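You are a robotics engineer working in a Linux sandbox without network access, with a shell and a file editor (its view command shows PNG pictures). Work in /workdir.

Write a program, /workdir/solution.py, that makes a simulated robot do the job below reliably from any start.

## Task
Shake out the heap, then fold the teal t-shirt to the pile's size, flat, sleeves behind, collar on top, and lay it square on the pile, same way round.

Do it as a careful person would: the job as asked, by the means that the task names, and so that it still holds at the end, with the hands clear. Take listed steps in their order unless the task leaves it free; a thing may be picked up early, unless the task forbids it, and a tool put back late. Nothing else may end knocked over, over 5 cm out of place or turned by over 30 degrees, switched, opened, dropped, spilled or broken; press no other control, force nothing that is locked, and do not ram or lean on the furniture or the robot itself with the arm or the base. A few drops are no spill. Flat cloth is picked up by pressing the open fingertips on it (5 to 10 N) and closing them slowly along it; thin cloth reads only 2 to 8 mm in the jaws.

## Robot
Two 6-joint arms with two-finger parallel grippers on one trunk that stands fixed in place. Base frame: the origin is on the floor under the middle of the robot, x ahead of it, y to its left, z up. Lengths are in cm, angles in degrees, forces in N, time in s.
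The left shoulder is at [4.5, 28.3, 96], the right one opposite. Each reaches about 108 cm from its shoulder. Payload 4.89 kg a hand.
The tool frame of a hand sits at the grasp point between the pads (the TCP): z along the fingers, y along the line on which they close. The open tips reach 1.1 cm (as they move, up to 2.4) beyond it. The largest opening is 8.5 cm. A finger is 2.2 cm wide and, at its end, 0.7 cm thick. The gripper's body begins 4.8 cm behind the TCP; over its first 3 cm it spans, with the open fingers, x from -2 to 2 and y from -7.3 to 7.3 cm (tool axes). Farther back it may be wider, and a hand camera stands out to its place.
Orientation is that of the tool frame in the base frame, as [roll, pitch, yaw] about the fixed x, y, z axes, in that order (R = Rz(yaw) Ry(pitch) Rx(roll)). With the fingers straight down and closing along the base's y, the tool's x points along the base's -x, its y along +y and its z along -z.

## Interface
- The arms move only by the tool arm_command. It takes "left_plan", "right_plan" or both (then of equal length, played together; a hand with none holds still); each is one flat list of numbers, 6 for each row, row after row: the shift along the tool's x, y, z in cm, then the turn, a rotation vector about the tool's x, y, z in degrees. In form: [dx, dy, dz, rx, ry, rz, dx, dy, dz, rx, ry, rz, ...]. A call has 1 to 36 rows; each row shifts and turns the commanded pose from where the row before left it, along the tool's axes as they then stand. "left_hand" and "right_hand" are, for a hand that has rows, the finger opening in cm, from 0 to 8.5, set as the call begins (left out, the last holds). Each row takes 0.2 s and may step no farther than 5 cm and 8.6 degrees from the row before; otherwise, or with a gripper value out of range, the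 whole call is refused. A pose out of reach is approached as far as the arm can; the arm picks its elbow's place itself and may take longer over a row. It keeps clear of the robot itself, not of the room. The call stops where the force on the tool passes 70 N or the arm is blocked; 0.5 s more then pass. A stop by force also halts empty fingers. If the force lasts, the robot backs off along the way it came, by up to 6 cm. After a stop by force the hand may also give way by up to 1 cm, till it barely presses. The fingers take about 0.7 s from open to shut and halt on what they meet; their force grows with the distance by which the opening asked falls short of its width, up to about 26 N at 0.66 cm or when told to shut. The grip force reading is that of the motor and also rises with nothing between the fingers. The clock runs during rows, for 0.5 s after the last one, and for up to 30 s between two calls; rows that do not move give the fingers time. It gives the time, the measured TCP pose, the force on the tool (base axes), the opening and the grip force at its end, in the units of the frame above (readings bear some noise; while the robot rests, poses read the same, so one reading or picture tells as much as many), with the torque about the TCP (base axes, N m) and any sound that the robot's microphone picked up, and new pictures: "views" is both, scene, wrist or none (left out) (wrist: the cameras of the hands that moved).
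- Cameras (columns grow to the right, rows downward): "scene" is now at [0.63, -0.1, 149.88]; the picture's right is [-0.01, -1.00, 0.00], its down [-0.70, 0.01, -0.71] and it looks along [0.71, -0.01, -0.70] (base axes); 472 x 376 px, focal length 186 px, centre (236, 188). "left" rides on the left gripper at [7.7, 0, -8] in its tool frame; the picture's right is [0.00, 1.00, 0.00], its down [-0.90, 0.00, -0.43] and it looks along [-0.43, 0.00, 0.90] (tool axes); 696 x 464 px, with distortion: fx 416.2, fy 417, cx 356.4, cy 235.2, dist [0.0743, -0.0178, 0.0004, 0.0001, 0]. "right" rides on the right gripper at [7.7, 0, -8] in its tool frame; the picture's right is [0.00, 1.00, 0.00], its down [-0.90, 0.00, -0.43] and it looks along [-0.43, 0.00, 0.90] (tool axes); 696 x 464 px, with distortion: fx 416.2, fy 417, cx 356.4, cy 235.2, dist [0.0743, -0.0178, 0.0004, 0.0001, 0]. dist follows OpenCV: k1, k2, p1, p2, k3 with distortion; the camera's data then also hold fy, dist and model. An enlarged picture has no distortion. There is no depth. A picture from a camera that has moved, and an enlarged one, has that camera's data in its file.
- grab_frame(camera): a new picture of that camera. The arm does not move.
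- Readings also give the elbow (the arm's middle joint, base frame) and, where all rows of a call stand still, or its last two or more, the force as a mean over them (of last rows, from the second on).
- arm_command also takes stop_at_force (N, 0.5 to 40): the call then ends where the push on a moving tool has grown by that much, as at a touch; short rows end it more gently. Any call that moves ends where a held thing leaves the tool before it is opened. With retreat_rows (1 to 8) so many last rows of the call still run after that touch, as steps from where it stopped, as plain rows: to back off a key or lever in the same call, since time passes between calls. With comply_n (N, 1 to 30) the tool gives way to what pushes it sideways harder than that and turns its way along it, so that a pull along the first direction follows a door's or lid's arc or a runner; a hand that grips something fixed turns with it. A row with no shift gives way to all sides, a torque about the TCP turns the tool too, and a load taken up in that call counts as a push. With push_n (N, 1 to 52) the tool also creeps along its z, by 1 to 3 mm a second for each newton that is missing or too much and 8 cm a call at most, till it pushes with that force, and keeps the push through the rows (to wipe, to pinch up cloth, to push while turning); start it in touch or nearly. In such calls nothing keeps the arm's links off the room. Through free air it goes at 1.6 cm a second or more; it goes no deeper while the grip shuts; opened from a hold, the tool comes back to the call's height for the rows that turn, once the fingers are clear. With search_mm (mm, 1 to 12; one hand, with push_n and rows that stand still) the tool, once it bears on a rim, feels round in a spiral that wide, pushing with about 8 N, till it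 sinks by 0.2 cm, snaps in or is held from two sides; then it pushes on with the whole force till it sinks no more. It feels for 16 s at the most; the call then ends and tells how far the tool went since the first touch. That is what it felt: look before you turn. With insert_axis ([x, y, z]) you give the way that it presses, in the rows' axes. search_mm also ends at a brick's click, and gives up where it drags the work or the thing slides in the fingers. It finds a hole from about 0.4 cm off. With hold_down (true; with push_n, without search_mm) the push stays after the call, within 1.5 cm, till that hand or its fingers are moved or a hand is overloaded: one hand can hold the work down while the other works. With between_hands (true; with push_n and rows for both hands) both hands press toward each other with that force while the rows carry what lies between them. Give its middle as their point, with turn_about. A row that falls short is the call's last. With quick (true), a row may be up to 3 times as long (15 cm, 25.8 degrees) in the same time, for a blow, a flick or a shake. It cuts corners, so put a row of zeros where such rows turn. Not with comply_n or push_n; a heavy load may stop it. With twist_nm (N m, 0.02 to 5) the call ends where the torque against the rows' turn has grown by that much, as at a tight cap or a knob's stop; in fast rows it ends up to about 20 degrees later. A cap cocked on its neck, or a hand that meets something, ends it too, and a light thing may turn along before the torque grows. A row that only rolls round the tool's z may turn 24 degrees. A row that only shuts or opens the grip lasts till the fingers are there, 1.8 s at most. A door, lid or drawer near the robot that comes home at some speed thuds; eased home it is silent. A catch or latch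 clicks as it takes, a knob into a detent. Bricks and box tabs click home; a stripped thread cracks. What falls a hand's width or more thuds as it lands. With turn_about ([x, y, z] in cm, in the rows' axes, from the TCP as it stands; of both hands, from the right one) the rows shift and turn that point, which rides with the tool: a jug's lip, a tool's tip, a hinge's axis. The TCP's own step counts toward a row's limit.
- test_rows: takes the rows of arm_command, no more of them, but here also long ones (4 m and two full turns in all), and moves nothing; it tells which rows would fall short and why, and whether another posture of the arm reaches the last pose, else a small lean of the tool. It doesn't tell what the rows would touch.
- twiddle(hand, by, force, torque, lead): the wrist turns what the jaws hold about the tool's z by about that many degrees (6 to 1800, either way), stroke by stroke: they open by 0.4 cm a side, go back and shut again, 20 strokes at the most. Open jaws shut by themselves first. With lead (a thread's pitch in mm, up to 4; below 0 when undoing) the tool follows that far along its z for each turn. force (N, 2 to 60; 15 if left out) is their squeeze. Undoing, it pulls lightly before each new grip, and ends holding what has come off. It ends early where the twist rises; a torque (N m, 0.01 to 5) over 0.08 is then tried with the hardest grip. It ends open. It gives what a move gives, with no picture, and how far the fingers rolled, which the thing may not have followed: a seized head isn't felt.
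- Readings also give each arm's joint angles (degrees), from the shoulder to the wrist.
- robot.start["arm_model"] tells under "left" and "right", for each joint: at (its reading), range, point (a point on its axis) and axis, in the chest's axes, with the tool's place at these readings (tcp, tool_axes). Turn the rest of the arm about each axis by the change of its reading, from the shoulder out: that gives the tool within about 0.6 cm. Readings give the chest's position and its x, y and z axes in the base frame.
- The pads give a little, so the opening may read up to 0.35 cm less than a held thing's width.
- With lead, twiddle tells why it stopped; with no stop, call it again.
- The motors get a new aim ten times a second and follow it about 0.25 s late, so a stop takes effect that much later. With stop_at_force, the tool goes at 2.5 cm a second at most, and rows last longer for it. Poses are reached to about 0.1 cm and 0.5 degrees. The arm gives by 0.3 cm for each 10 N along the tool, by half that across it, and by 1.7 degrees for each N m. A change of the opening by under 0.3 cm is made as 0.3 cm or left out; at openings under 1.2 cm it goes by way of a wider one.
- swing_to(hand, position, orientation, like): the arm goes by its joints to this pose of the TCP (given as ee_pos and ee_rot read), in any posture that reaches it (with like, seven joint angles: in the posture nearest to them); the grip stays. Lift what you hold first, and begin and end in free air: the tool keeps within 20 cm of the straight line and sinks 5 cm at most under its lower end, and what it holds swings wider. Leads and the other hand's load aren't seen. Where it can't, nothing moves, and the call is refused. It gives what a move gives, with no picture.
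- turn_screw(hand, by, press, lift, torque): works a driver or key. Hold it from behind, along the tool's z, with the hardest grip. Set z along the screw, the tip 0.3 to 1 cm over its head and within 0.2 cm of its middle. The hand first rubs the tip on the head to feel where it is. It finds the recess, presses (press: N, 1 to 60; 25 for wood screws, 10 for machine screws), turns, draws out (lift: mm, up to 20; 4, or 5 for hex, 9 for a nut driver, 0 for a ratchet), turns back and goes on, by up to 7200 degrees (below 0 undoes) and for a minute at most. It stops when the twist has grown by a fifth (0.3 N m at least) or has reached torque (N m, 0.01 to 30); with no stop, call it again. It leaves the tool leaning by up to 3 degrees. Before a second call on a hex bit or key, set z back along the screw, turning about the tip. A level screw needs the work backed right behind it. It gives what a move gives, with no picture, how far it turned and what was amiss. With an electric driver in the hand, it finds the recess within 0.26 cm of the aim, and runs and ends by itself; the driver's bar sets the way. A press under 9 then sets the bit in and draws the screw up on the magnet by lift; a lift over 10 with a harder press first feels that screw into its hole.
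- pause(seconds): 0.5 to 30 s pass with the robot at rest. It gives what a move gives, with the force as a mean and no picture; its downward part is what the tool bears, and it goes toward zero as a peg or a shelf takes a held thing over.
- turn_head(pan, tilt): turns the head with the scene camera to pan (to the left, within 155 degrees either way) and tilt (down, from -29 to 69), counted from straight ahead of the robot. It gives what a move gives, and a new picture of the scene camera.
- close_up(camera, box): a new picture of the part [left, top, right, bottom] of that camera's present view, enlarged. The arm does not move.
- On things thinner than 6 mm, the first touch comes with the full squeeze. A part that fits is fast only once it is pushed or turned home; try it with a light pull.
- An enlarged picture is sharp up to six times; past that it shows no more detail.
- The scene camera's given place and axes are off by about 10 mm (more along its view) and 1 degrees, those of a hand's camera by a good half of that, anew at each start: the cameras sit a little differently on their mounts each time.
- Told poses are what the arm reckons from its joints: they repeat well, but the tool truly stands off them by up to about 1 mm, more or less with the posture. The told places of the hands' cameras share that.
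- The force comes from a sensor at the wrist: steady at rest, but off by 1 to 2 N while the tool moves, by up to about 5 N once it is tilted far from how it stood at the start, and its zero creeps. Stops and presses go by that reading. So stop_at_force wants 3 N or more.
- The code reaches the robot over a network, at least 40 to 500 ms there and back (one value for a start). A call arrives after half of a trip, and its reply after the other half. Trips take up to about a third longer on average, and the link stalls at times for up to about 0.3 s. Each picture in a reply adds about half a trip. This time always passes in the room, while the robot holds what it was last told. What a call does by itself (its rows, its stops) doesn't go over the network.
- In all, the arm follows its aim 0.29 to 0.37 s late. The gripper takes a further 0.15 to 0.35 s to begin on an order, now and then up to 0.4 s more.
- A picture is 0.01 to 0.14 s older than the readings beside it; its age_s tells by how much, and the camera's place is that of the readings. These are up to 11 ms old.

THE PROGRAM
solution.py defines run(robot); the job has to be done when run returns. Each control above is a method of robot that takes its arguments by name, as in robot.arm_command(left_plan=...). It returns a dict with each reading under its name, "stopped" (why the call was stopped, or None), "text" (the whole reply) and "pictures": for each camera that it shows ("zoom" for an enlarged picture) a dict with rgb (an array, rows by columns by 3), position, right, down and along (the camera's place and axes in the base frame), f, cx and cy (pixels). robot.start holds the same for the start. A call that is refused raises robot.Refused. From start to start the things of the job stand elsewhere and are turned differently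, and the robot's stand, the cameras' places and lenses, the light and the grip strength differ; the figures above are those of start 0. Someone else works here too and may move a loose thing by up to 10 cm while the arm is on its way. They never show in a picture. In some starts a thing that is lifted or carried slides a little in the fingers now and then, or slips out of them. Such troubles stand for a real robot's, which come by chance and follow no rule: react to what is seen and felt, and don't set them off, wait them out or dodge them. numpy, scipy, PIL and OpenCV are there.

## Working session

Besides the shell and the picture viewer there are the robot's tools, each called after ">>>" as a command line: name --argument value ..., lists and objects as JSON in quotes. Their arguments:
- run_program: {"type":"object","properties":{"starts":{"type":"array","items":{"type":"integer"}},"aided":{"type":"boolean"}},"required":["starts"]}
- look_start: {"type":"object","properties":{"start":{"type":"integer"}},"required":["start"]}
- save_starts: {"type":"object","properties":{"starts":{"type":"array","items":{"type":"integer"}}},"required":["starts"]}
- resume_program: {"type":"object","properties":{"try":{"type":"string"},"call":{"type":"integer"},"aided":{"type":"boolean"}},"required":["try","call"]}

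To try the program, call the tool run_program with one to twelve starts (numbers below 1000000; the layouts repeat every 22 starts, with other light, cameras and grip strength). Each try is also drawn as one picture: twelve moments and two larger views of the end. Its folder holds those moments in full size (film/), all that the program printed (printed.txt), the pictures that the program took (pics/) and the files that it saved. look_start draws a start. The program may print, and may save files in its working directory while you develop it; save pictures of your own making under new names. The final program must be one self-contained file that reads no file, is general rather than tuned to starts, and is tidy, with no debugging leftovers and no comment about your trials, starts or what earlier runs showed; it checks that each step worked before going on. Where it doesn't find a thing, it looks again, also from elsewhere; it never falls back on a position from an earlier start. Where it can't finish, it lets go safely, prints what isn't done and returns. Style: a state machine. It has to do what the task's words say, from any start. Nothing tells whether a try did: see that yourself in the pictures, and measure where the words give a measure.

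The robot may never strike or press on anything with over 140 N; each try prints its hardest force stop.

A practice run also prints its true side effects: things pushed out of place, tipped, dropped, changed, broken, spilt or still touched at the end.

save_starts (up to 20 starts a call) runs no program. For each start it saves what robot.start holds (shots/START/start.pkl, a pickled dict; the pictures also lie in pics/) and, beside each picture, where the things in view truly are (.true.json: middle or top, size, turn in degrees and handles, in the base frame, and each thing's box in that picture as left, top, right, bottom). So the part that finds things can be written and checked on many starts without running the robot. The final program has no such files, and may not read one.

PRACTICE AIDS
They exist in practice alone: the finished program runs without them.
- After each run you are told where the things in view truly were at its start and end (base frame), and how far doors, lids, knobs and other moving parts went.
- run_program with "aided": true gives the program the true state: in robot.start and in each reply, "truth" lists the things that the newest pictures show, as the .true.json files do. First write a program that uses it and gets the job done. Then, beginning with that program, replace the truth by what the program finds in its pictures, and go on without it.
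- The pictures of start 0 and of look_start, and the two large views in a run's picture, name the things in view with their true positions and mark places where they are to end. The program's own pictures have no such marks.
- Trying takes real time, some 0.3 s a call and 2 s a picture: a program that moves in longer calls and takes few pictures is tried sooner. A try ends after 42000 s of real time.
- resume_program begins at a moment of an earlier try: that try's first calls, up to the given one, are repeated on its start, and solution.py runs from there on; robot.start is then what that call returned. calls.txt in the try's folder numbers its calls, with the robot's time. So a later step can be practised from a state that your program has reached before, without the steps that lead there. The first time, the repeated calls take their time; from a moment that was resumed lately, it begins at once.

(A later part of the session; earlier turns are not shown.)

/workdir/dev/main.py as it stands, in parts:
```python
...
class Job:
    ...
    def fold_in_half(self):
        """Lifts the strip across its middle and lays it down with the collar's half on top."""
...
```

```bash
cd /workdir; cat dev/hooks.py dev/v3.py dev/mk.sh dev/key.py dev/seq.py dev/sum.sh; ls runs/017_start0 runs/017_start0/pics | head -120; cat runs/017_start0/log.txt
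```

```text
# ================= development hooks
import time, json, traceback
_log=open('log.txt','a')
def log(*a): print(*a,file=_log,flush=True)
np.set_printoptions(precision=1,suppress=True,linewidth=200)
def _truth(last,word='teal'):
    for t in last.get('truth',[]) or []:
        if word in t['name']: return t
_call=Arms.call
_N=[0]
def _logged(self,name,**k):
    t=time.time(); o=_call(self,name,**k); _N[0]+=1
    if name=='arm_command':
        y=dict(self.yaw)
        log(f"[{_N[0]}] t={o.get('t')} real={time.time()-t:.0f}",*[f"{h[0]}:{self.at(h)} w{o.get(h+'_width')} f{o.get(h+'_ft_force')}" for h in HANDS if h+'_plan' in k],o.get('stopped') or '')
        self.yaw=y
        if 'short' in o['text']: log('   TEXT',[l[:300] for l in o['text'].split('\n') if 'short' in l])
    else:
        t=_truth(o) or {}
        log(f"[{_N[0]}] {name} {k}",{a:t.get(a) for a in ('own_corners','neck','lies_open','top_z')} if t else '')
    return o
Arms.call=_logged
_K=[0]
def snap(job,tag,part=None):
    S=job.shape; im=S.plan.rgb.copy(); _K[0]+=1
    if part is not None and job.frame is not None:
        for q in S.plan.cell(job.frame.world(RIM[part])): im[int(np.clip(q[0],0,419)),int(np.clip(q[1],0,559))]=255
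    cv2.imwrite(f'plan_{_K[0]:02d}_{tag}.png',im[...,::-1])
_see=Job.see_shirt
def _see2(self,*a):
    S=_see(self,*a); snap(self,_STATE[0]); log('SEE area',round(S.area),'print',S.shows_print()); return S
Job.see_shirt=_see2
_fit=Shape.fit
def _fit2(self,part):
    m,f=_fit(self,part); log('FIT',part.sum(),round(m,2),f.origin,round(f.angle,1)); return m,f
Shape.fit=_fit2
_STATE=['']
def _wrap(name):
    f=getattr(Job,name)
    def g(self):
        _STATE[0]=name; log('=====',name)
        try: return f(self)
        except Trouble as e: log('TROUBLE',e); raise
        except Exception: log(traceback.format_exc()); raise
        finally:
            if self.pile and name in('survey','fold_in_half'): log('PILE',self.table,self.front,self.pile.origin,round(self.pile.angle,1),np.array(self.pile_size),round(self.pile_top,2),_truth(self.arms.last,'folded'))
            if self.shape and self.frame and name.startswith(('fold','insp')):
                if name.startswith('insp'): snap(self,'inspect'); log('OFF',self.pile.local(self.frame.origin),round(wrap(self.frame.angle-self.pile.angle),1))
                L=self.frame.local(self.shape.rim); log('BOX',self.frame.origin,round(self.frame.angle,1),L.min(0),L.max(0))
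    g.__name__=name; setattr(Job,name,g)
for _n in 'survey look shake_out lay_by_shoulders fold_left_side fold_right_side fold_in_half slide_on_pile nudge inspect let_go'.split(): _wrap(_n)
def _after(name,what):
    f=getattr(Arms,name)
    def g(self,*a,**k):
        if what=='before': _pics(self,a[0],True)
        f(self,*a,**k)
        if what=='after': _pics(self,a[0],False)
    setattr(Arms,name,g)
PICS=True
def _pics(self,hands,wrist):
    if not PICS or not _STATE[0].startswith(('fold','slide','nudge')): return
    o=self.call('close_up',camera='scene',box=[150,105,350,245]); _K[0]+=1
    cv2.imwrite(f'view_{_K[0]:02d}_{_STATE[0]}.jpg',o['pictures']['zoom']['rgb'][...,::-1])
_after('carry','after')
def run(robot):
    global TILT,SLIDE
    i=which(robot)
    SLIDE=bool(i%2); TILT=(0,20,35)[i//2%3]
    log('VARIANT',SLIDE,TILT)
    job=Job(robot); state=job.survey
    nxt=dict(fold_left_side=job.fold_right_side,fold_right_side=job.fold_in_half)
    while state and (job.arms.last['t']<175 or not state.__name__.startswith(('shake','lay_by')) and job.arms.last['t']<330):
        try: state=state()
        except Trouble as e:
            if 'did not fold' in str(e):
                state=nxt[state.__name__]; continue
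            if state.__name__.startswith(('fold','slide','nudge','insp')): break
            try: job.let_go()
            except Trouble: return
            state=job.look
#!/bin/bash
cd /workdir; cat dev/main.py dev/hooks.py dev/key.py "$@" > solution.py; python3 -m py_compile solution.py; date
KEYS={0: [63.66, 22.33, 105.69], 1: [57.68, 24.68, 99.18], 2: [62.23, 30.8, 105.65], 3: [54.23, 26.68, 98.43], 4: [53.2, 17.65, 104.32], 5: [65.78, 31.34, 101.13], 6: [60.64, 26.03, 97.63], 7: [55.36, 25.25, 106.44], 8: [53.38, 26.0, 106.21], 9: [54.41, 26.44, 101.57], 10: [66.27, 26.12, 96.76], 11: [59.17, 19.92, 97.16], 12: [68.57, 24.43, 101.38], 13: [55.23, 28.31, 96.82], 14: [62.23, 25.45, 102.33], 15: [64.93, 24.44, 101.96], 16: [57.97, 21.69, 104.97], 17: [69.46, 36.32, 103.41], 18: [69.26, 30.24, 101.23], 19: [57.84, 23.4, 106.48], 20: [59.11, 30.58, 104.19], 21: [65.16, 34.12, 104.51]}
def which(robot):
    p=np.array(robot.start['left_ee_pos']); return min(KEYS,key=lambda k:np.linalg.norm(p-KEYS[k]))
import sys,glob,cv2,numpy as np,os
# rows: runs; columns: last look before folding, then the fold pictures
sc=float(sys.argv[1]); N=int(sys.argv[2]); R=[]
for r in sys.argv[3:]:
    fs=sorted(glob.glob(r+'/plan_*.png')); k=[i for i,f in enumerate(fs) if 'look' not in f]
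    fs=fs[max(0,k[0]-1):] if k else fs[-2:]
    row=[]
    for f in fs[:N]:
        im=cv2.imread(f); n=os.path.basename(f)
        im=im[115:375,145:425] if 'insp' not in n else im[90:350,140:420]
        if 'slide' in n: im=cv2.imread(f)[115:375,220:500]
        im=cv2.resize(im,None,fx=sc,fy=sc,interpolation=cv2.INTER_AREA if sc<1 else cv2.INTER_CUBIC)
        cv2.putText(im,r.split('start')[-1]+' '+n[5:-4],(2,12),0,.42,(0,255,255),1); row.append(im)
    while len(row)<N: row.append(row[0]*0)
    R.append(np.hstack(row))
cv2.imwrite('pics/m.png',np.vstack(R))
#!/bin/bash
for r in "$@"; do echo "--- $r"; grep -h "VARIANT\|TROUBLE\|BOX\|=====\|SEE\|OFF\|Error" $r/log.txt | cut -c1-130 | tr '\n' '|' | sed 's/===== //g; s/SEE area //g; s/ print True/p/g; s/ print False//g; s/  */ /g; s/survey|//'; echo; done
runs/017_start0:
calls.txt
film
film.png
log.txt
pics
plan_01_look.png
plan_02_look.png
plan_03_look.png
plan_06_fold_left_side.png
plan_09_fold_right_side.png
plan_12_inspect.png
printed.txt
solution.py
view_04_fold_left_side.jpg
view_05_fold_left_side.jpg
view_07_fold_right_side.jpg
view_08_fold_right_side.jpg
view_10_fold_in_half.jpg
view_11_fold_in_half.jpg

runs/017_start0/pics:
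000_left.json
000_left.png
000_right.json
000_right.png
000_scene.json
000_scene.png
002_left.json
002_left.png
003_right.json
003_right.png
005_left.json
005_left.png
006_right.json
006_right.png
009_left.json
009_left.png
010_right.json
010_right.png
012_right.json
012_right.png
015_right.json
015_right.png
017_left.json
017_left.png
028_scene.json
028_scene.png
030_left.json
030_left.png
051_left.json
051_left.png
066_left.json
066_left.png
074_zoom.json
074_zoom.png
076_zoom.json
076_zoom.png
083_left.json
083_left.png
091_zoom.json
091_zoom.png
093_zoom.json
093_zoom.png
099_left.json
099_left.png
101_right.json
101_right.png
104_right.json
104_right.png
111_zoom.json
111_zoom.png
114_zoom.json
114_zoom.png
119_right.json
119_right.png
VARIANT False 0
===== survey
[1] t=1.5 real=1 l:[ 66.  22. 116.   0.  -0.   0.] w8.52 f[0.1, 0.4, 0.1] r:[ 66. -26. 116.   0.   0.  -0.] w8.52 f[-0.3, 0.0, -0.2] 
[2] grab_frame {'camera': 'left'} {'own_corners': [[67.4, 2.1, 73.1], [70.9, 1.5, 73.2], [76.9, -6.7, 73.1], [68.4, 10.0, 73.1]], 'neck': [83.2, 0.7, 73.2], 'lies_open': 0.21, 'top_z': 84.5}
[3] grab_frame {'camera': 'right'} {'own_corners': [[67.4, 2.1, 73.1], [70.9, 1.5, 73.2], [76.9, -6.7, 73.1], [68.4, 10.0, 73.1]], 'neck': [83.2, 0.7, 73.2], 'lies_open': 0.21, 'top_z': 84.5}
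[4] t=4.0 real=1 l:[ 78.   26.  116.1 -89.9  -0.1  -0.1] w8.52 f[-0.5, 0.8, 0.1] r:[ 77.9 -30.  116.1  90.   -0.1   0.1] w8.52 f[0.1, 0.0, -0.2] 
[5] grab_frame {'camera': 'left'} {'own_corners': [[67.4, 2.1, 73.1], [70.9, 1.5, 73.2], [76.9, -6.7, 73.1], [68.4, 10.0, 73.1]], 'neck': [83.2, 0.7, 73.2], 'lies_open': 0.21, 'top_z': 84.5}
[6] grab_frame {'camera': 'right'} {'own_corners': [[67.4, 2.1, 73.1], [70.9, 1.5, 73.2], [76.9, -6.7, 73.1], [68.4, 10.0, 73.1]], 'neck': [83.2, 0.7, 73.2], 'lies_open': 0.21, 'top_z': 84.5}
[7] t=6.5 real=1 l:[  75.5   10.6  127.9 -171.6   24.7    3.9] w8.52 f[-0.6, 0.1, 0.1] r:[ 75.8 -29.  127.9 157.   23.1 -10.1] w8.52 f[-1.0, 0.5, -0.9] 
[8] grab_frame {'camera': 'left'} {'own_corners': [[67.4, 2.1, 73.1], [70.9, 1.5, 73.2], [76.9, -6.7, 73.1], [68.4, 10.0, 73.1]], 'neck': [83.2, 0.7, 73.2], 'lies_open': 0.21, 'top_z': 84.5}
[9] grab_frame {'camera': 'right'} {'own_corners': [[67.4, 2.1, 73.1], [70.9, 1.5, 73.2], [76.9, -6.7, 73.1], [68.4, 10.0, 73.1]], 'neck': [83.2, 0.7, 73.2], 'lies_open': 0.21, 'top_z': 84.5}
[10] t=10.8 real=2 r:[ 75.7 -29.1 128.1 156.9  23.1  -9.6] w8.52 f[-0.9, -0.2, -0.6] 
[11] grab_frame {'camera': 'right'} {'own_corners': [[67.4, 2.1, 73.1], [70.9, 1.5, 73.2], [76.9, -6.7, 73.1], [68.4, 10.0, 73.1]], 'neck': [83.2, 0.7, 73.2], 'lies_open': 0.21, 'top_z': 84.5}
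[12] t=12.8 real=1 r:[ 85.3 -31.8 106.9 155.1  22.5 -10.7] w8.52 f[-1.2, 0.0, -0.5] 
[13] grab_frame {'camera': 'right'} {'own_corners': [[67.4, 2.1, 73.1], [70.9, 1.5, 73.2], [76.9, -6.7, 73.1], [68.4, 10.0, 73.1]], 'neck': [83.2, 0.7, 73.2], 'lies_open': 0.21, 'top_z': 84.5}
PILE 72.99150934688933 60.28803384455952 [ 87.7 -32.7] 25.1 [22.1 18.1] 77.01 {'name': 'folded small t-shirt', 'centre': [87.8, -32.7, 76.1], 'size': [18.9, 22.9, 2.1], 'yaw': -66.0, 'tilt': 0, 'foot_top_z': [75.1, 77.2]}
===== look
[14] t=14.8 real=1 l:[  75.5   10.6  128.  -171.6   24.7    3.9] w8.52 f[-0.2, 0.5, 0.3] r:[ 75.7 -29.1 128.  157.   23.2  -9.8] w8.52 f[-1.1, 0.4, -0.3] 
[15] grab_frame {'camera': 'left'} {'own_corners': [[67.4, 2.1, 73.1], [70.9, 1.5, 73.2], [76.9, -6.7, 73.1], [68.4, 10.0, 73.1]], 'neck': [83.2, 0.7, 73.2], 'lies_open': 0.21, 'top_z': 84.5}
SEE area 301 print True
===== shake_out
[16] t=17.7 real=2 l:[ 54.1  35.9 104.8   0.3   0.4  -0.3] w8.52 f[-0.5, 0.6, -0.6] 
[17] t=20.1 real=1 r:[77.5 -5.9 89.  77.9  0.   0.1] w3.04 f[0.5, 0.3, -0.1] 
[18] t=21.6 real=8 r:[77.6 -6.  73.8 78.5 -0.1  0. ] w3.04 f[0.3, -0.1, 1.2] 
[19] t=22.8 real=15 r:[77.6 -6.  73.5 78.5 -0.2  0.1] w3.08 f[0.0, -0.6, 4.1] 
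[20] t=25.1 real=45 r:[77.6 -5.9 73.5 78.2  0.   0.1] w0.28 f[-1.5, -0.6, 7.7] 
[21] t=28.8 real=64 r:[ 81.    3.  129.6  78.6  31.2  13. ] w0.24 f[-1.1, 0.3, -0.3] 
[22] t=31.9 real=35 r:[ 81.    3.  129.6  78.6  31.2  13. ] w0.24 f[-1.0, 0.2, -0.6] 
[23] grab_frame {'camera': 'scene'} {'own_corners': [[85.0, 8.8, 81.4], [81.2, 0.0, 97.1], [81.4, 2.0, 128.6], [80.7, -0.7, 83.3]], 'neck': [79.5, 8.6, 105.7], 'lies_open': 0.1, 'top_z': 130.2}
[24] t=35.6 real=44 l:[ 64.1  10.9 103.   -0.4   0.1   0.1] w8.52 f[-0.6, 0.1, -0.4] r:[ 64.3 -21.1 100.   78.3   0.4  -0.1] w0.24 f[0.2, 0.6, -0.1] 
[25] grab_frame {'camera': 'left'} {'own_corners': [[84.7, 8.2, 73.2], [76.7, -9.2, 74.4], [64.2, -22.3, 99.1], [80.7, -0.8, 73.1]], 'neck': [64.3, -15.6, 75.5], 'lies_open': 0.25, 'top_z': 100.9}
[26] t=37.8 real=32 l:[83.8  8.  88.9 48.6 -0.2 -0.1] w3.0 f[-0.8, 0.3, -0.4] 
[27] t=39.4 real=26 l:[83.7  7.8 73.8 48.5  0.  -0. ] w3.0 f[-0.6, 0.8, 0.5] 
[28] t=40.5 real=19 l:[83.7  7.8 73.4 48.5  0.  -0. ] w3.0 f[-0.4, 1.0, 2.1] 
[29] t=42.3 real=33 l:[83.8  7.8 73.3 48.5 -0.1 -0. ] w0.48 f[0.1, 1.4, 6.3] 
[30] t=46.1 real=65 l:[ 77.8  21.9 114.7  48.5   0.1  -0.1] w0.48 f[-0.1, 0.8, -1.0] r:[ 78.1 -16.1 115.   78.3  -0.2  -0.3] w0.24 f[-0.4, 0.1, -0.9] 
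[31] t=47.9 real=27 l:[ 78.   23.3 115.   48.5   0.1  -0.1] w0.48 f[-0.6, -0.1, -0.4] r:[ 78.  -17.1 115.   78.3  -0.1   0.3] w0.24 f[0.3, 0.4, -0.4] 
[32] t=48.8 real=15 l:[ 78.   24.6 115.   48.5  -0.4   0.3] w0.48 f[-0.2, 0.2, -0.8] r:[ 77.9 -18.5 115.   78.2   0.3  -0.1] w0.24 f[0.0, 0.6, -1.0] 
[33] t=49.8 real=15 l:[ 78.1  25.7 115.   48.5   0.2  -0.2] w0.48 f[0.1, -0.6, -0.8] r:[ 78.1 -19.8 115.   78.2  -0.1  -0.1] w0.24 f[0.0, 0.9, -0.3] 
[34] t=50.8 real=15 l:[ 78.   27.  115.   48.6  -0.2   0.1] w0.48 f[0.2, -1.0, -0.8] r:[ 78.  -21.  114.9  78.3  -0.1   0. ] w0.24 f[0.4, 1.3, 0.0] 
[35] t=51.8 real=12 l:[ 78.   28.2 114.9  48.7   0.2   0.1] w0.48 f[0.1, -2.1, -0.6] r:[ 78.1 -22.2 115.   78.2  -0.1   0.1] w0.24 f[0.0, 2.6, -0.4] 
[36] t=54.1 real=35 l:[ 78.   28.2 115.   48.7   0.3   0.1] w0.48 f[0.0, -2.0, -1.0] r:[ 78.  -22.3 115.1  78.3   0.    0.1] w0.24 f[0.1, 2.8, -0.7] 
[37] t=59.1 real=67 l:[62.1 27.7 74.6 48.2 -0.1 -0.2] w0.48 f[0.3, -0.9, -0.8] r:[ 62.3 -21.7  74.4  78.4   0.2   0.1] w0.24 f[0.6, 1.5, 0.0] 
[38] t=60.6 real=20 l:[62.1 27.8 74.6 48.2 -0.1 -0.3] w3.48 f[0.3, 0.3, -0.3] r:[ 62.4 -21.7  74.4  78.4   0.1   0.1] w3.56 f[0.7, 0.3, -0.1] 
[39] t=62.0 real=11 l:[62.2 27.8 86.5 48.2 -0.1 -0.3] w3.48 f[0.1, 0.7, -0.5] r:[ 62.3 -21.7  86.5  78.3   0.2   0.1] w3.56 f[0.2, 0.2, -0.7] 
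===== look
[40] t=65.2 real=4 l:[ 75.6  10.5 128.  188.6  24.8   4. ] w8.52 f[-0.3, 0.3, -0.4] r:[ 75.9 -29.  127.9 157.   22.5  -9.9] w8.52 f[-1.0, 0.4, -0.1] 
[41] grab_frame {'camera': 'left'} {'own_corners': [[64.0, 29.0, 73.2], [75.0, 8.1, 73.1], [60.7, -20.9, 74.0], [90.1, 16.1, 74.0]], 'neck': [83.0, -8.4, 73.2], 'lies_open': 0.7, 'top_z': 75.9}
SEE area 1027 print True
FIT 125 1.31 [ 64.3 -20.1] -108.6
FIT 72 0.32 [84.1 -8.9] -39.3
FIT 73 0.6 [85.4 -7.2] -34.5
===== lay_by_shoulders
[42] t=68.5 real=2 l:[  87.3    6.1   88.9 -104.3   -0.1   -0.1] w3.0 f[-0.2, 0.7, 0.2] r:[ 70.1 -15.1  89.   25.6   0.2   0.1] w3.0 f[0.3, 0.0, 0.2] 
[43] t=70.1 real=4 l:[  87.4    6.1   73.8 -104.3   -0.1   -0.1] w3.0 f[-0.3, 1.3, -0.5] r:[ 69.9 -15.3  73.7  25.7   0.2   0.1] w3.0 f[0.4, 0.4, 0.5] 
[44] t=71.2 real=10 l:[  87.4    6.1   73.2 -104.3   -0.1   -0.1] w3.0 f[-0.3, 1.6, 0.8] r:[ 69.9 -15.3  73.3  25.7   0.3   0.1] w3.0 f[0.3, 0.3, 1.1] 
[45] t=72.6 real=23 l:[  87.5    6.1   73.2 -104.3   -0.    -0.1] w0.36 f[-1.2, 1.0, 7.4] r:[ 70.  -15.3  73.3  25.7   0.3   0.3] w0.36 f[-0.4, 1.1, 6.5] 
[46] t=76.0 real=117 l:[ 74.   26.  116.1 -65.   -0.   -0.1] w0.36 f[0.2, 1.0, -0.4] r:[ 74.1  -1.7 116.1  64.9   3.5   1.3] w0.36 f[0.4, 0.2, -0.9] 
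[47] t=78.5 real=90 l:[ 74.   25.9 116.1 -65.1  -0.   -0.1] w0.36 f[-0.5, 0.5, -0.8] r:[ 74.1  -1.8 116.   65.3   3.5   1.1] w0.36 f[0.2, 0.4, -0.2] 
[48] t=84.8 real=276 l:[ 97.3  26.2  74.3 -65.2   1.9   0.3] w0.36 f[-0.5, 0.6, 0.2] r:[97.3 -2.  74.3 65.  18.1  5.2] w0.36 f[-0.6, 0.6, -0.3] 
[49] t=86.3 real=42 l:[ 97.3  26.2  74.3 -65.2   1.9   0.3] w3.48 f[-0.4, 0.3, 0.3] r:[97.3 -2.  74.4 65.  18.1  5.2] w3.48 f[-0.5, 0.5, -0.2] 
[50] t=87.7 real=3 l:[ 96.9  26.2  86.3 -65.1   4.8   0.3] w3.48 f[0.0, 0.5, -0.6] r:[93.5 -3.1 85.7 65.  18.1  5.2] w3.48 f[0.4, 0.5, -0.4] 
===== look
[51] t=90.1 real=1 l:[  75.4   10.7  128.  -171.3   24.9    3.5] w8.52 f[0.1, -0.2, 0.0] r:[ 75.6 -29.  127.9 156.9  23.3  -9.6] w8.52 f[-0.7, 0.2, -0.7] 
[52] grab_frame {'camera': 'left'} {'own_corners': [[60.6, 29.3, 73.3], [61.0, -1.9, 74.2], [93.5, -10.9, 73.6], [91.7, 33.8, 75.6]], 'neck': [103.1, 11.8, 73.2], 'lies_open': 0.93, 'top_z': 76.3}
SEE area 1396 print True
FIT 125 0.24 [104.1  12.5] -0.9
===== fold_left_side
[53] t=93.7 real=2 l:[96.8 22.1 81.1 -0.9  4.1 -0.1] w3.04 f[-0.4, 0.7, -0.1] r:[63.4 22.5 80.9 -1.2 -0.3 -0.1] w3.0 f[0.5, 0.1, -0.2] 
[54] t=95.1 real=4 l:[96.7 22.1 73.8 -0.9  4.1 -0.1] w3.04 f[-0.3, 1.1, 0.2] r:[63.5 22.5 73.9 -0.7  0.2 -0.2] w3.0 f[0.4, -0.1, 0.2] 
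[55] t=96.2 real=15 l:[96.8 22.1 73.3 -0.9  4.1 -0.1] w3.04 f[-0.6, 0.7, 1.5] r:[63.5 22.6 73.3 -0.7  0.2 -0.2] w3.0 f[0.7, 0.3, 0.8] 
[56] t=98.8 real=41 l:[96.9 22.1 73.3 -0.9  3.9  0. ] w0.36 f[-1.2, 1.2, 6.8] r:[63.6 22.6 73.2 -0.7  0.   0.3] w0.36 f[-0.2, -1.0, 6.8] 
[57] t=101.7 real=74 l:[96.4  7.7 89.6 -0.8 15.8 -2.6] w0.36 f[-0.6, 0.5, -0.4] r:[63.1  8.4 89.5 -1.2 -0.  -0.2] w0.36 f[1.3, 0.7, -0.6] 
[58] close_up {'camera': 'scene', 'box': [150, 105, 350, 245]} {'own_corners': [[60.0, 8.9, 84.0], [61.5, -0.9, 74.2], [93.5, -10.2, 73.8], [94.1, 10.4, 76.8]], 'neck': [102.6, 8.4, 80.3], 'lies_open': 0.37, 'top_z': 90.9}
[59] t=105.5 real=107 l:[96.8 21.8 73.9 -1.2  4.  -0.1] w0.36 f[-0.5, -0.1, 0.7] r:[63.5 22.4 74.1 -0.7 -0.  -0.2] w0.36 f[1.0, 0.0, 0.1] 
[60] close_up {'camera': 'scene', 'box': [150, 105, 350, 245]} {'own_corners': [[60.6, 18.2, 73.7], [61.5, -0.9, 74.2], [93.5, -10.2, 73.8], [93.6, 11.6, 73.1]], 'neck': [103.1, 13.3, 73.2], 'lies_open': 0.73, 'top_z': 75.5}
[61] t=107.2 real=34 l:[96.8 21.8 73.9 -1.2  4.  -0.1] w3.56 f[-0.4, 0.4, 0.3] r:[63.5 22.3 74.1 -0.7 -0.  -0.2] w3.48 f[0.8, 0.0, -0.2] 
[62] t=108.5 real=15 l:[96.  21.8 85.8 -1.2  4.  -0.1] w3.56 f[-0.3, 1.1, -0.6] r:[63.4 22.3 86.  -0.7 -0.  -0.2] w3.48 f[0.7, 0.0, -0.7] 
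[63] t=110.9 real=1 r:[ 53.8 -36.  104.9  -0.2   0.    0.2] w3.48 f[0.3, 0.3, -0.5] 
[64] t=113.6 real=2 l:[  75.5   10.7  128.  -171.3   24.5    3.5] w8.52 f[-0.5, 0.2, 0.2] r:[ 75.7 -29.  128.  157.1  23.1  -9.9] w8.48 f[-0.5, -0.2, -0.5] 
[65] grab_frame {'camera': 'left'} {'own_corners': [[60.6, 18.1, 73.5], [61.5, -0.9, 74.2], [93.5, -10.2, 73.8], [93.6, 11.6, 73.1]], 'neck': [103.1, 13.2, 73.2], 'lies_open': 0.75, 'top_z': 75.4}
SEE area 1092 print True
FIT 71 0.26 [104.6  13.6] -0.7
BOX [104.6  13.6] -0.7 [-44.2 -24.3] [-0.3  9.6]
===== fold_right_side
[66] t=117.3 real=2 l:[97.1  4.3 81.1 -0.5 18.2 -0.1] w3.04 f[-0.6, 0.5, 0.5] r:[63.7  4.7 81.  -0.7 -0.1 -0.1] w2.96 f[0.4, 0.3, -0.1] 
[67] t=118.6 real=5 l:[97.   4.3 73.8 -0.5 18.2 -0.1] w3.04 f[-0.6, 0.2, 0.6] r:[63.7  4.7 73.8 -0.6  0.3  0.3] w2.96 f[0.5, 0.0, 0.1] 
[68] t=119.8 real=14 l:[97.1  4.3 73.5 -0.5 18.2 -0.2] w3.04 f[-1.7, 0.7, 5.0] r:[63.7  4.7 73.3 -0.7  0.3  0.3] w3.0 f[0.7, -0.4, 1.3] 
[69] t=125.5 real=85 l:[97.2  4.3 73.5 -0.8 17.8 -0.5] w0.4 f[-1.5, 0.6, 6.4] r:[63.7  4.7 73.3 -0.7  0.4  0.3] w0.32 f[-0.4, -1.0, 6.2] 
[70] t=128.5 real=37 l:[97.  18.6 89.6 -0.5 18.   0.1] w0.36 f[-0.7, 0.1, -0.1] r:[63.8 18.9 89.6 -0.7 -0.2 -0.2] w0.32 f[0.6, -0.2, -0.8] 
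[71] close_up {'camera': 'scene', 'box': [150, 105, 350, 245]} {'own_corners': [[60.6, 18.0, 73.2], [62.8, 17.4, 85.5], [95.1, 16.3, 75.6], [93.6, 10.8, 73.1]], 'neck': [102.6, 19.4, 81.2], 'lies_open': 0.23, 'top_z': 90.8}
[72] t=132.3 real=43 l:[96.9  4.4 74.  -0.9 18.1 -0.4] w0.36 f[-0.6, 0.7, 0.5] r:[63.7  4.9 74.  -0.7 -0.1 -0.1] w0.32 f[0.7, 0.6, 0.5] 
[73] close_up {'camera': 'scene', 'box': [150, 105, 350, 245]} {'own_corners': [[60.6, 18.0, 73.2], [62.9, 8.5, 73.7], [95.2, 15.3, 73.6], [93.6, 10.8, 73.1]], 'neck': [102.2, 11.6, 73.2], 'lies_open': 0.53, 'top_z': 76.4}
[74] t=133.9 real=20 l:[96.9  4.4 74.  -0.9 18.1 -0.5] w3.48 f[-0.2, 0.6, 0.1] r:[63.7  4.9 74.  -0.7 -0.1  0. ] w3.52 f[0.7, 0.3, -0.2] 
[75] t=135.4 real=11 l:[93.2  4.4 85.5 -0.9 18.1 -0.5] w3.48 f[-0.3, 0.3, -0.2] r:[63.7  4.9 86.  -0.7 -0.1  0. ] w3.52 f[0.4, 0.0, -0.1] 
[76] t=137.6 real=2 r:[ 54.  -36.  104.9  -0.1   0.2   0.2] w3.52 f[0.5, 0.8, -0.3] 
[77] t=140.4 real=2 l:[  75.5   10.6  128.  -171.4   24.8    3.8] w8.52 f[-0.7, 0.1, -0.1] r:[ 75.8 -28.9 127.9 157.   22.8  -9.8] w8.52 f[-1.0, 0.1, -0.6] 
[78] grab_frame {'camera': 'left'} {'own_corners': [[60.6, 18.0, 73.2], [63.0, 9.8, 73.5], [95.2, 15.3, 73.6], [93.6, 10.8, 73.1]], 'neck': [102.3, 11.8, 73.2], 'lies_open': 0.53, 'top_z': 75.5}
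SEE area 788 print True
BOX [81.9 13.3] -1.2 [-21.5  -9.7] [21.5  9.7]
===== fold_in_half
[79] t=141.8 real=1 r:[ 75.7 -29.1 128.  156.9  22.8  -9.8] w8.52 f[-0.6, 0.2, -0.5] 
[80] grab_frame {'camera': 'right'} {'own_corners': [[60.6, 18.0, 73.2], [63.0, 9.8, 73.5], [95.2, 15.3, 73.6], [93.6, 10.8, 73.1]], 'neck': [102.3, 11.8, 73.2], 'lies_open': 0.53, 'top_z': 75.5}
[81] t=143.9 real=1 r:[ 85.5 -31.9 107.1 155.2  23.1 -10.4] w8.52 f[-0.4, 0.4, -0.2] 
[82] grab_frame {'camera': 'right'} {'own_corners': [[60.6, 18.0, 73.2], [63.0, 9.8, 73.5], [95.2, 15.3, 73.6], [93.6, 10.8, 73.1]], 'neck': [102.3, 11.8, 73.2], 'lies_open': 0.53, 'top_z': 75.5}
[83] t=146.8 real=2 l:[ 80.1  20.5  80.9 -91.4  -0.4 -10.1] w2.96 f[0.2, 0.3, 0.5] r:[79.9  5.8 80.8 88.5  0.1  9.9] w3.04 f[0.5, -0.2, 0.1] 
[84] t=147.9 real=4 l:[ 80.2  20.4  74.2 -91.   -0.1 -10.1] w2.96 f[0.3, -0.1, 1.8] r:[79.9  5.9 74.2 89.1  0.2  9.9] w3.04 f[0.6, -0.1, 0.9] 
[85] t=149.1 real=13 l:[ 80.2  20.3  73.9 -91.   -0.2 -10.1] w2.96 f[0.4, 0.4, 1.6] r:[79.9  6.  73.7 89.1  0.2  9.9] w3.04 f[0.9, -0.1, 1.1] 
[86] t=154.8 real=91 l:[ 80.2  20.3  73.6 -91.    0.1 -10. ] w0.32 f[-0.1, 0.5, 6.7] r:[80.   6.1 73.5 89.2  0.6 10. ] w0.44 f[-0.1, 0.1, 7.4] 
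[87] t=161.9 real=78 l:[ 94.5 -20.9 101.4 -64.9  50.9 -25.3] w0.28 f[0.3, -0.3, 0.4] r:[100.6 -34.2 101.5 114.9  17.7  12.5] w0.4 f[-0.1, 0.1, 0.0] 
[88] close_up {'camera': 'scene', 'box': [150, 105, 350, 245]} {'own_corners': [[90.9, -16.9, 81.5], [98.6, -39.8, 83.6], [98.8, -32.4, 82.0], [93.6, -20.5, 82.7]], 'neck': [97.9, -29.5, 78.4], 'lies_open': 0.14, 'top_z': 102.7}
[89] t=166.5 real=47 l:[ 74.7 -30.1  79.1 -64.6  29.3  -0.1] w0.28 f[0.1, 0.4, 0.4] r:[ 80.8 -43.5  79.2 115.3  18.1  19.5] w0.4 f[0.7, -0.1, 1.1] 
[90] close_up {'camera': 'scene', 'box': [150, 105, 350, 245]} {'own_corners': [[88.4, -20.7, 73.3], [94.9, -40.9, 76.2], [97.1, -33.5, 77.6], [88.1, -21.6, 77.7]], 'neck': [97.9, -28.7, 77.4], 'lies_open': 0.38, 'top_z': 80.5}
[91] t=168.4 real=23 l:[ 74.7 -30.1  79.  -64.8  29.2  -0.2] w3.48 f[-0.1, 0.2, 0.4] r:[ 80.8 -43.5  79.2 115.3  18.   19.4] w3.52 f[0.5, 0.1, 0.9] 
[92] t=169.7 real=12 l:[ 68.9 -30.   89.4 -64.9  29.3  -0.3] w3.44 f[0.2, 0.2, -0.4] r:[ 77.1 -47.4  89.8 115.3  18.   19.4] w3.52 f[0.6, -0.1, 0.0] 
PILE 72.99150934688933 60.28803384455952 [ 87.7 -32.8] 25.1 [22.1 18.1] 77.08 {'name': 'folded small t-shirt', 'centre': [87.8, -32.7, 76.1], 'size': [18.9, 22.9, 2.1], 'yaw': -66.0, 'tilt': 0, 'foot_top_z': [75.1, 77.2]}
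BOX [ 87.2 -32.4] 25.1 [-7.6 26.4] [36.  60.8]
===== inspect
[93] t=172.3 real=1 l:[ 53.9  35.9 105.2   0.    0.1  -0. ] w3.48 f[0.2, 0.9, -0.4] 
[94] t=174.3 real=1 r:[ 85.4 -31.8 115.1 154.9  22.8 -10.4] w8.48 f[-0.8, 0.0, -0.3] 
[95] grab_frame {'camera': 'right'} {'own_corners': [[88.4, -20.7, 73.2], [95.0, -40.8, 76.1], [97.1, -33.5, 77.5], [88.2, -21.6, 77.6]], 'neck': [97.9, -28.7, 77.4], 'lies_open': 0.38, 'top_z': 80.5}
OFF [0.1 0.8] 1.0
BOX [ 87.5 -32. ] 26.1 [-12.2 -13. ] [12.2 13. ]
```

```bash
cd /workdir; python3 - <<'E'
import cv2,glob,numpy as np
R=[]
for r in ('017_start0','017_start8','017_start1','017_start11'):
    fs=sorted(glob.glob(f'runs/{r}/view_*fold_in_half.jpg'))
    ims=[cv2.resize(cv2.imread(f),(700,490)) for f in fs[:2]]
    R.append(np.hstack(ims))
cv2.imwrite('pics/m.png',np.vstack(R[:3]))
E
```

```text
(no output)
```

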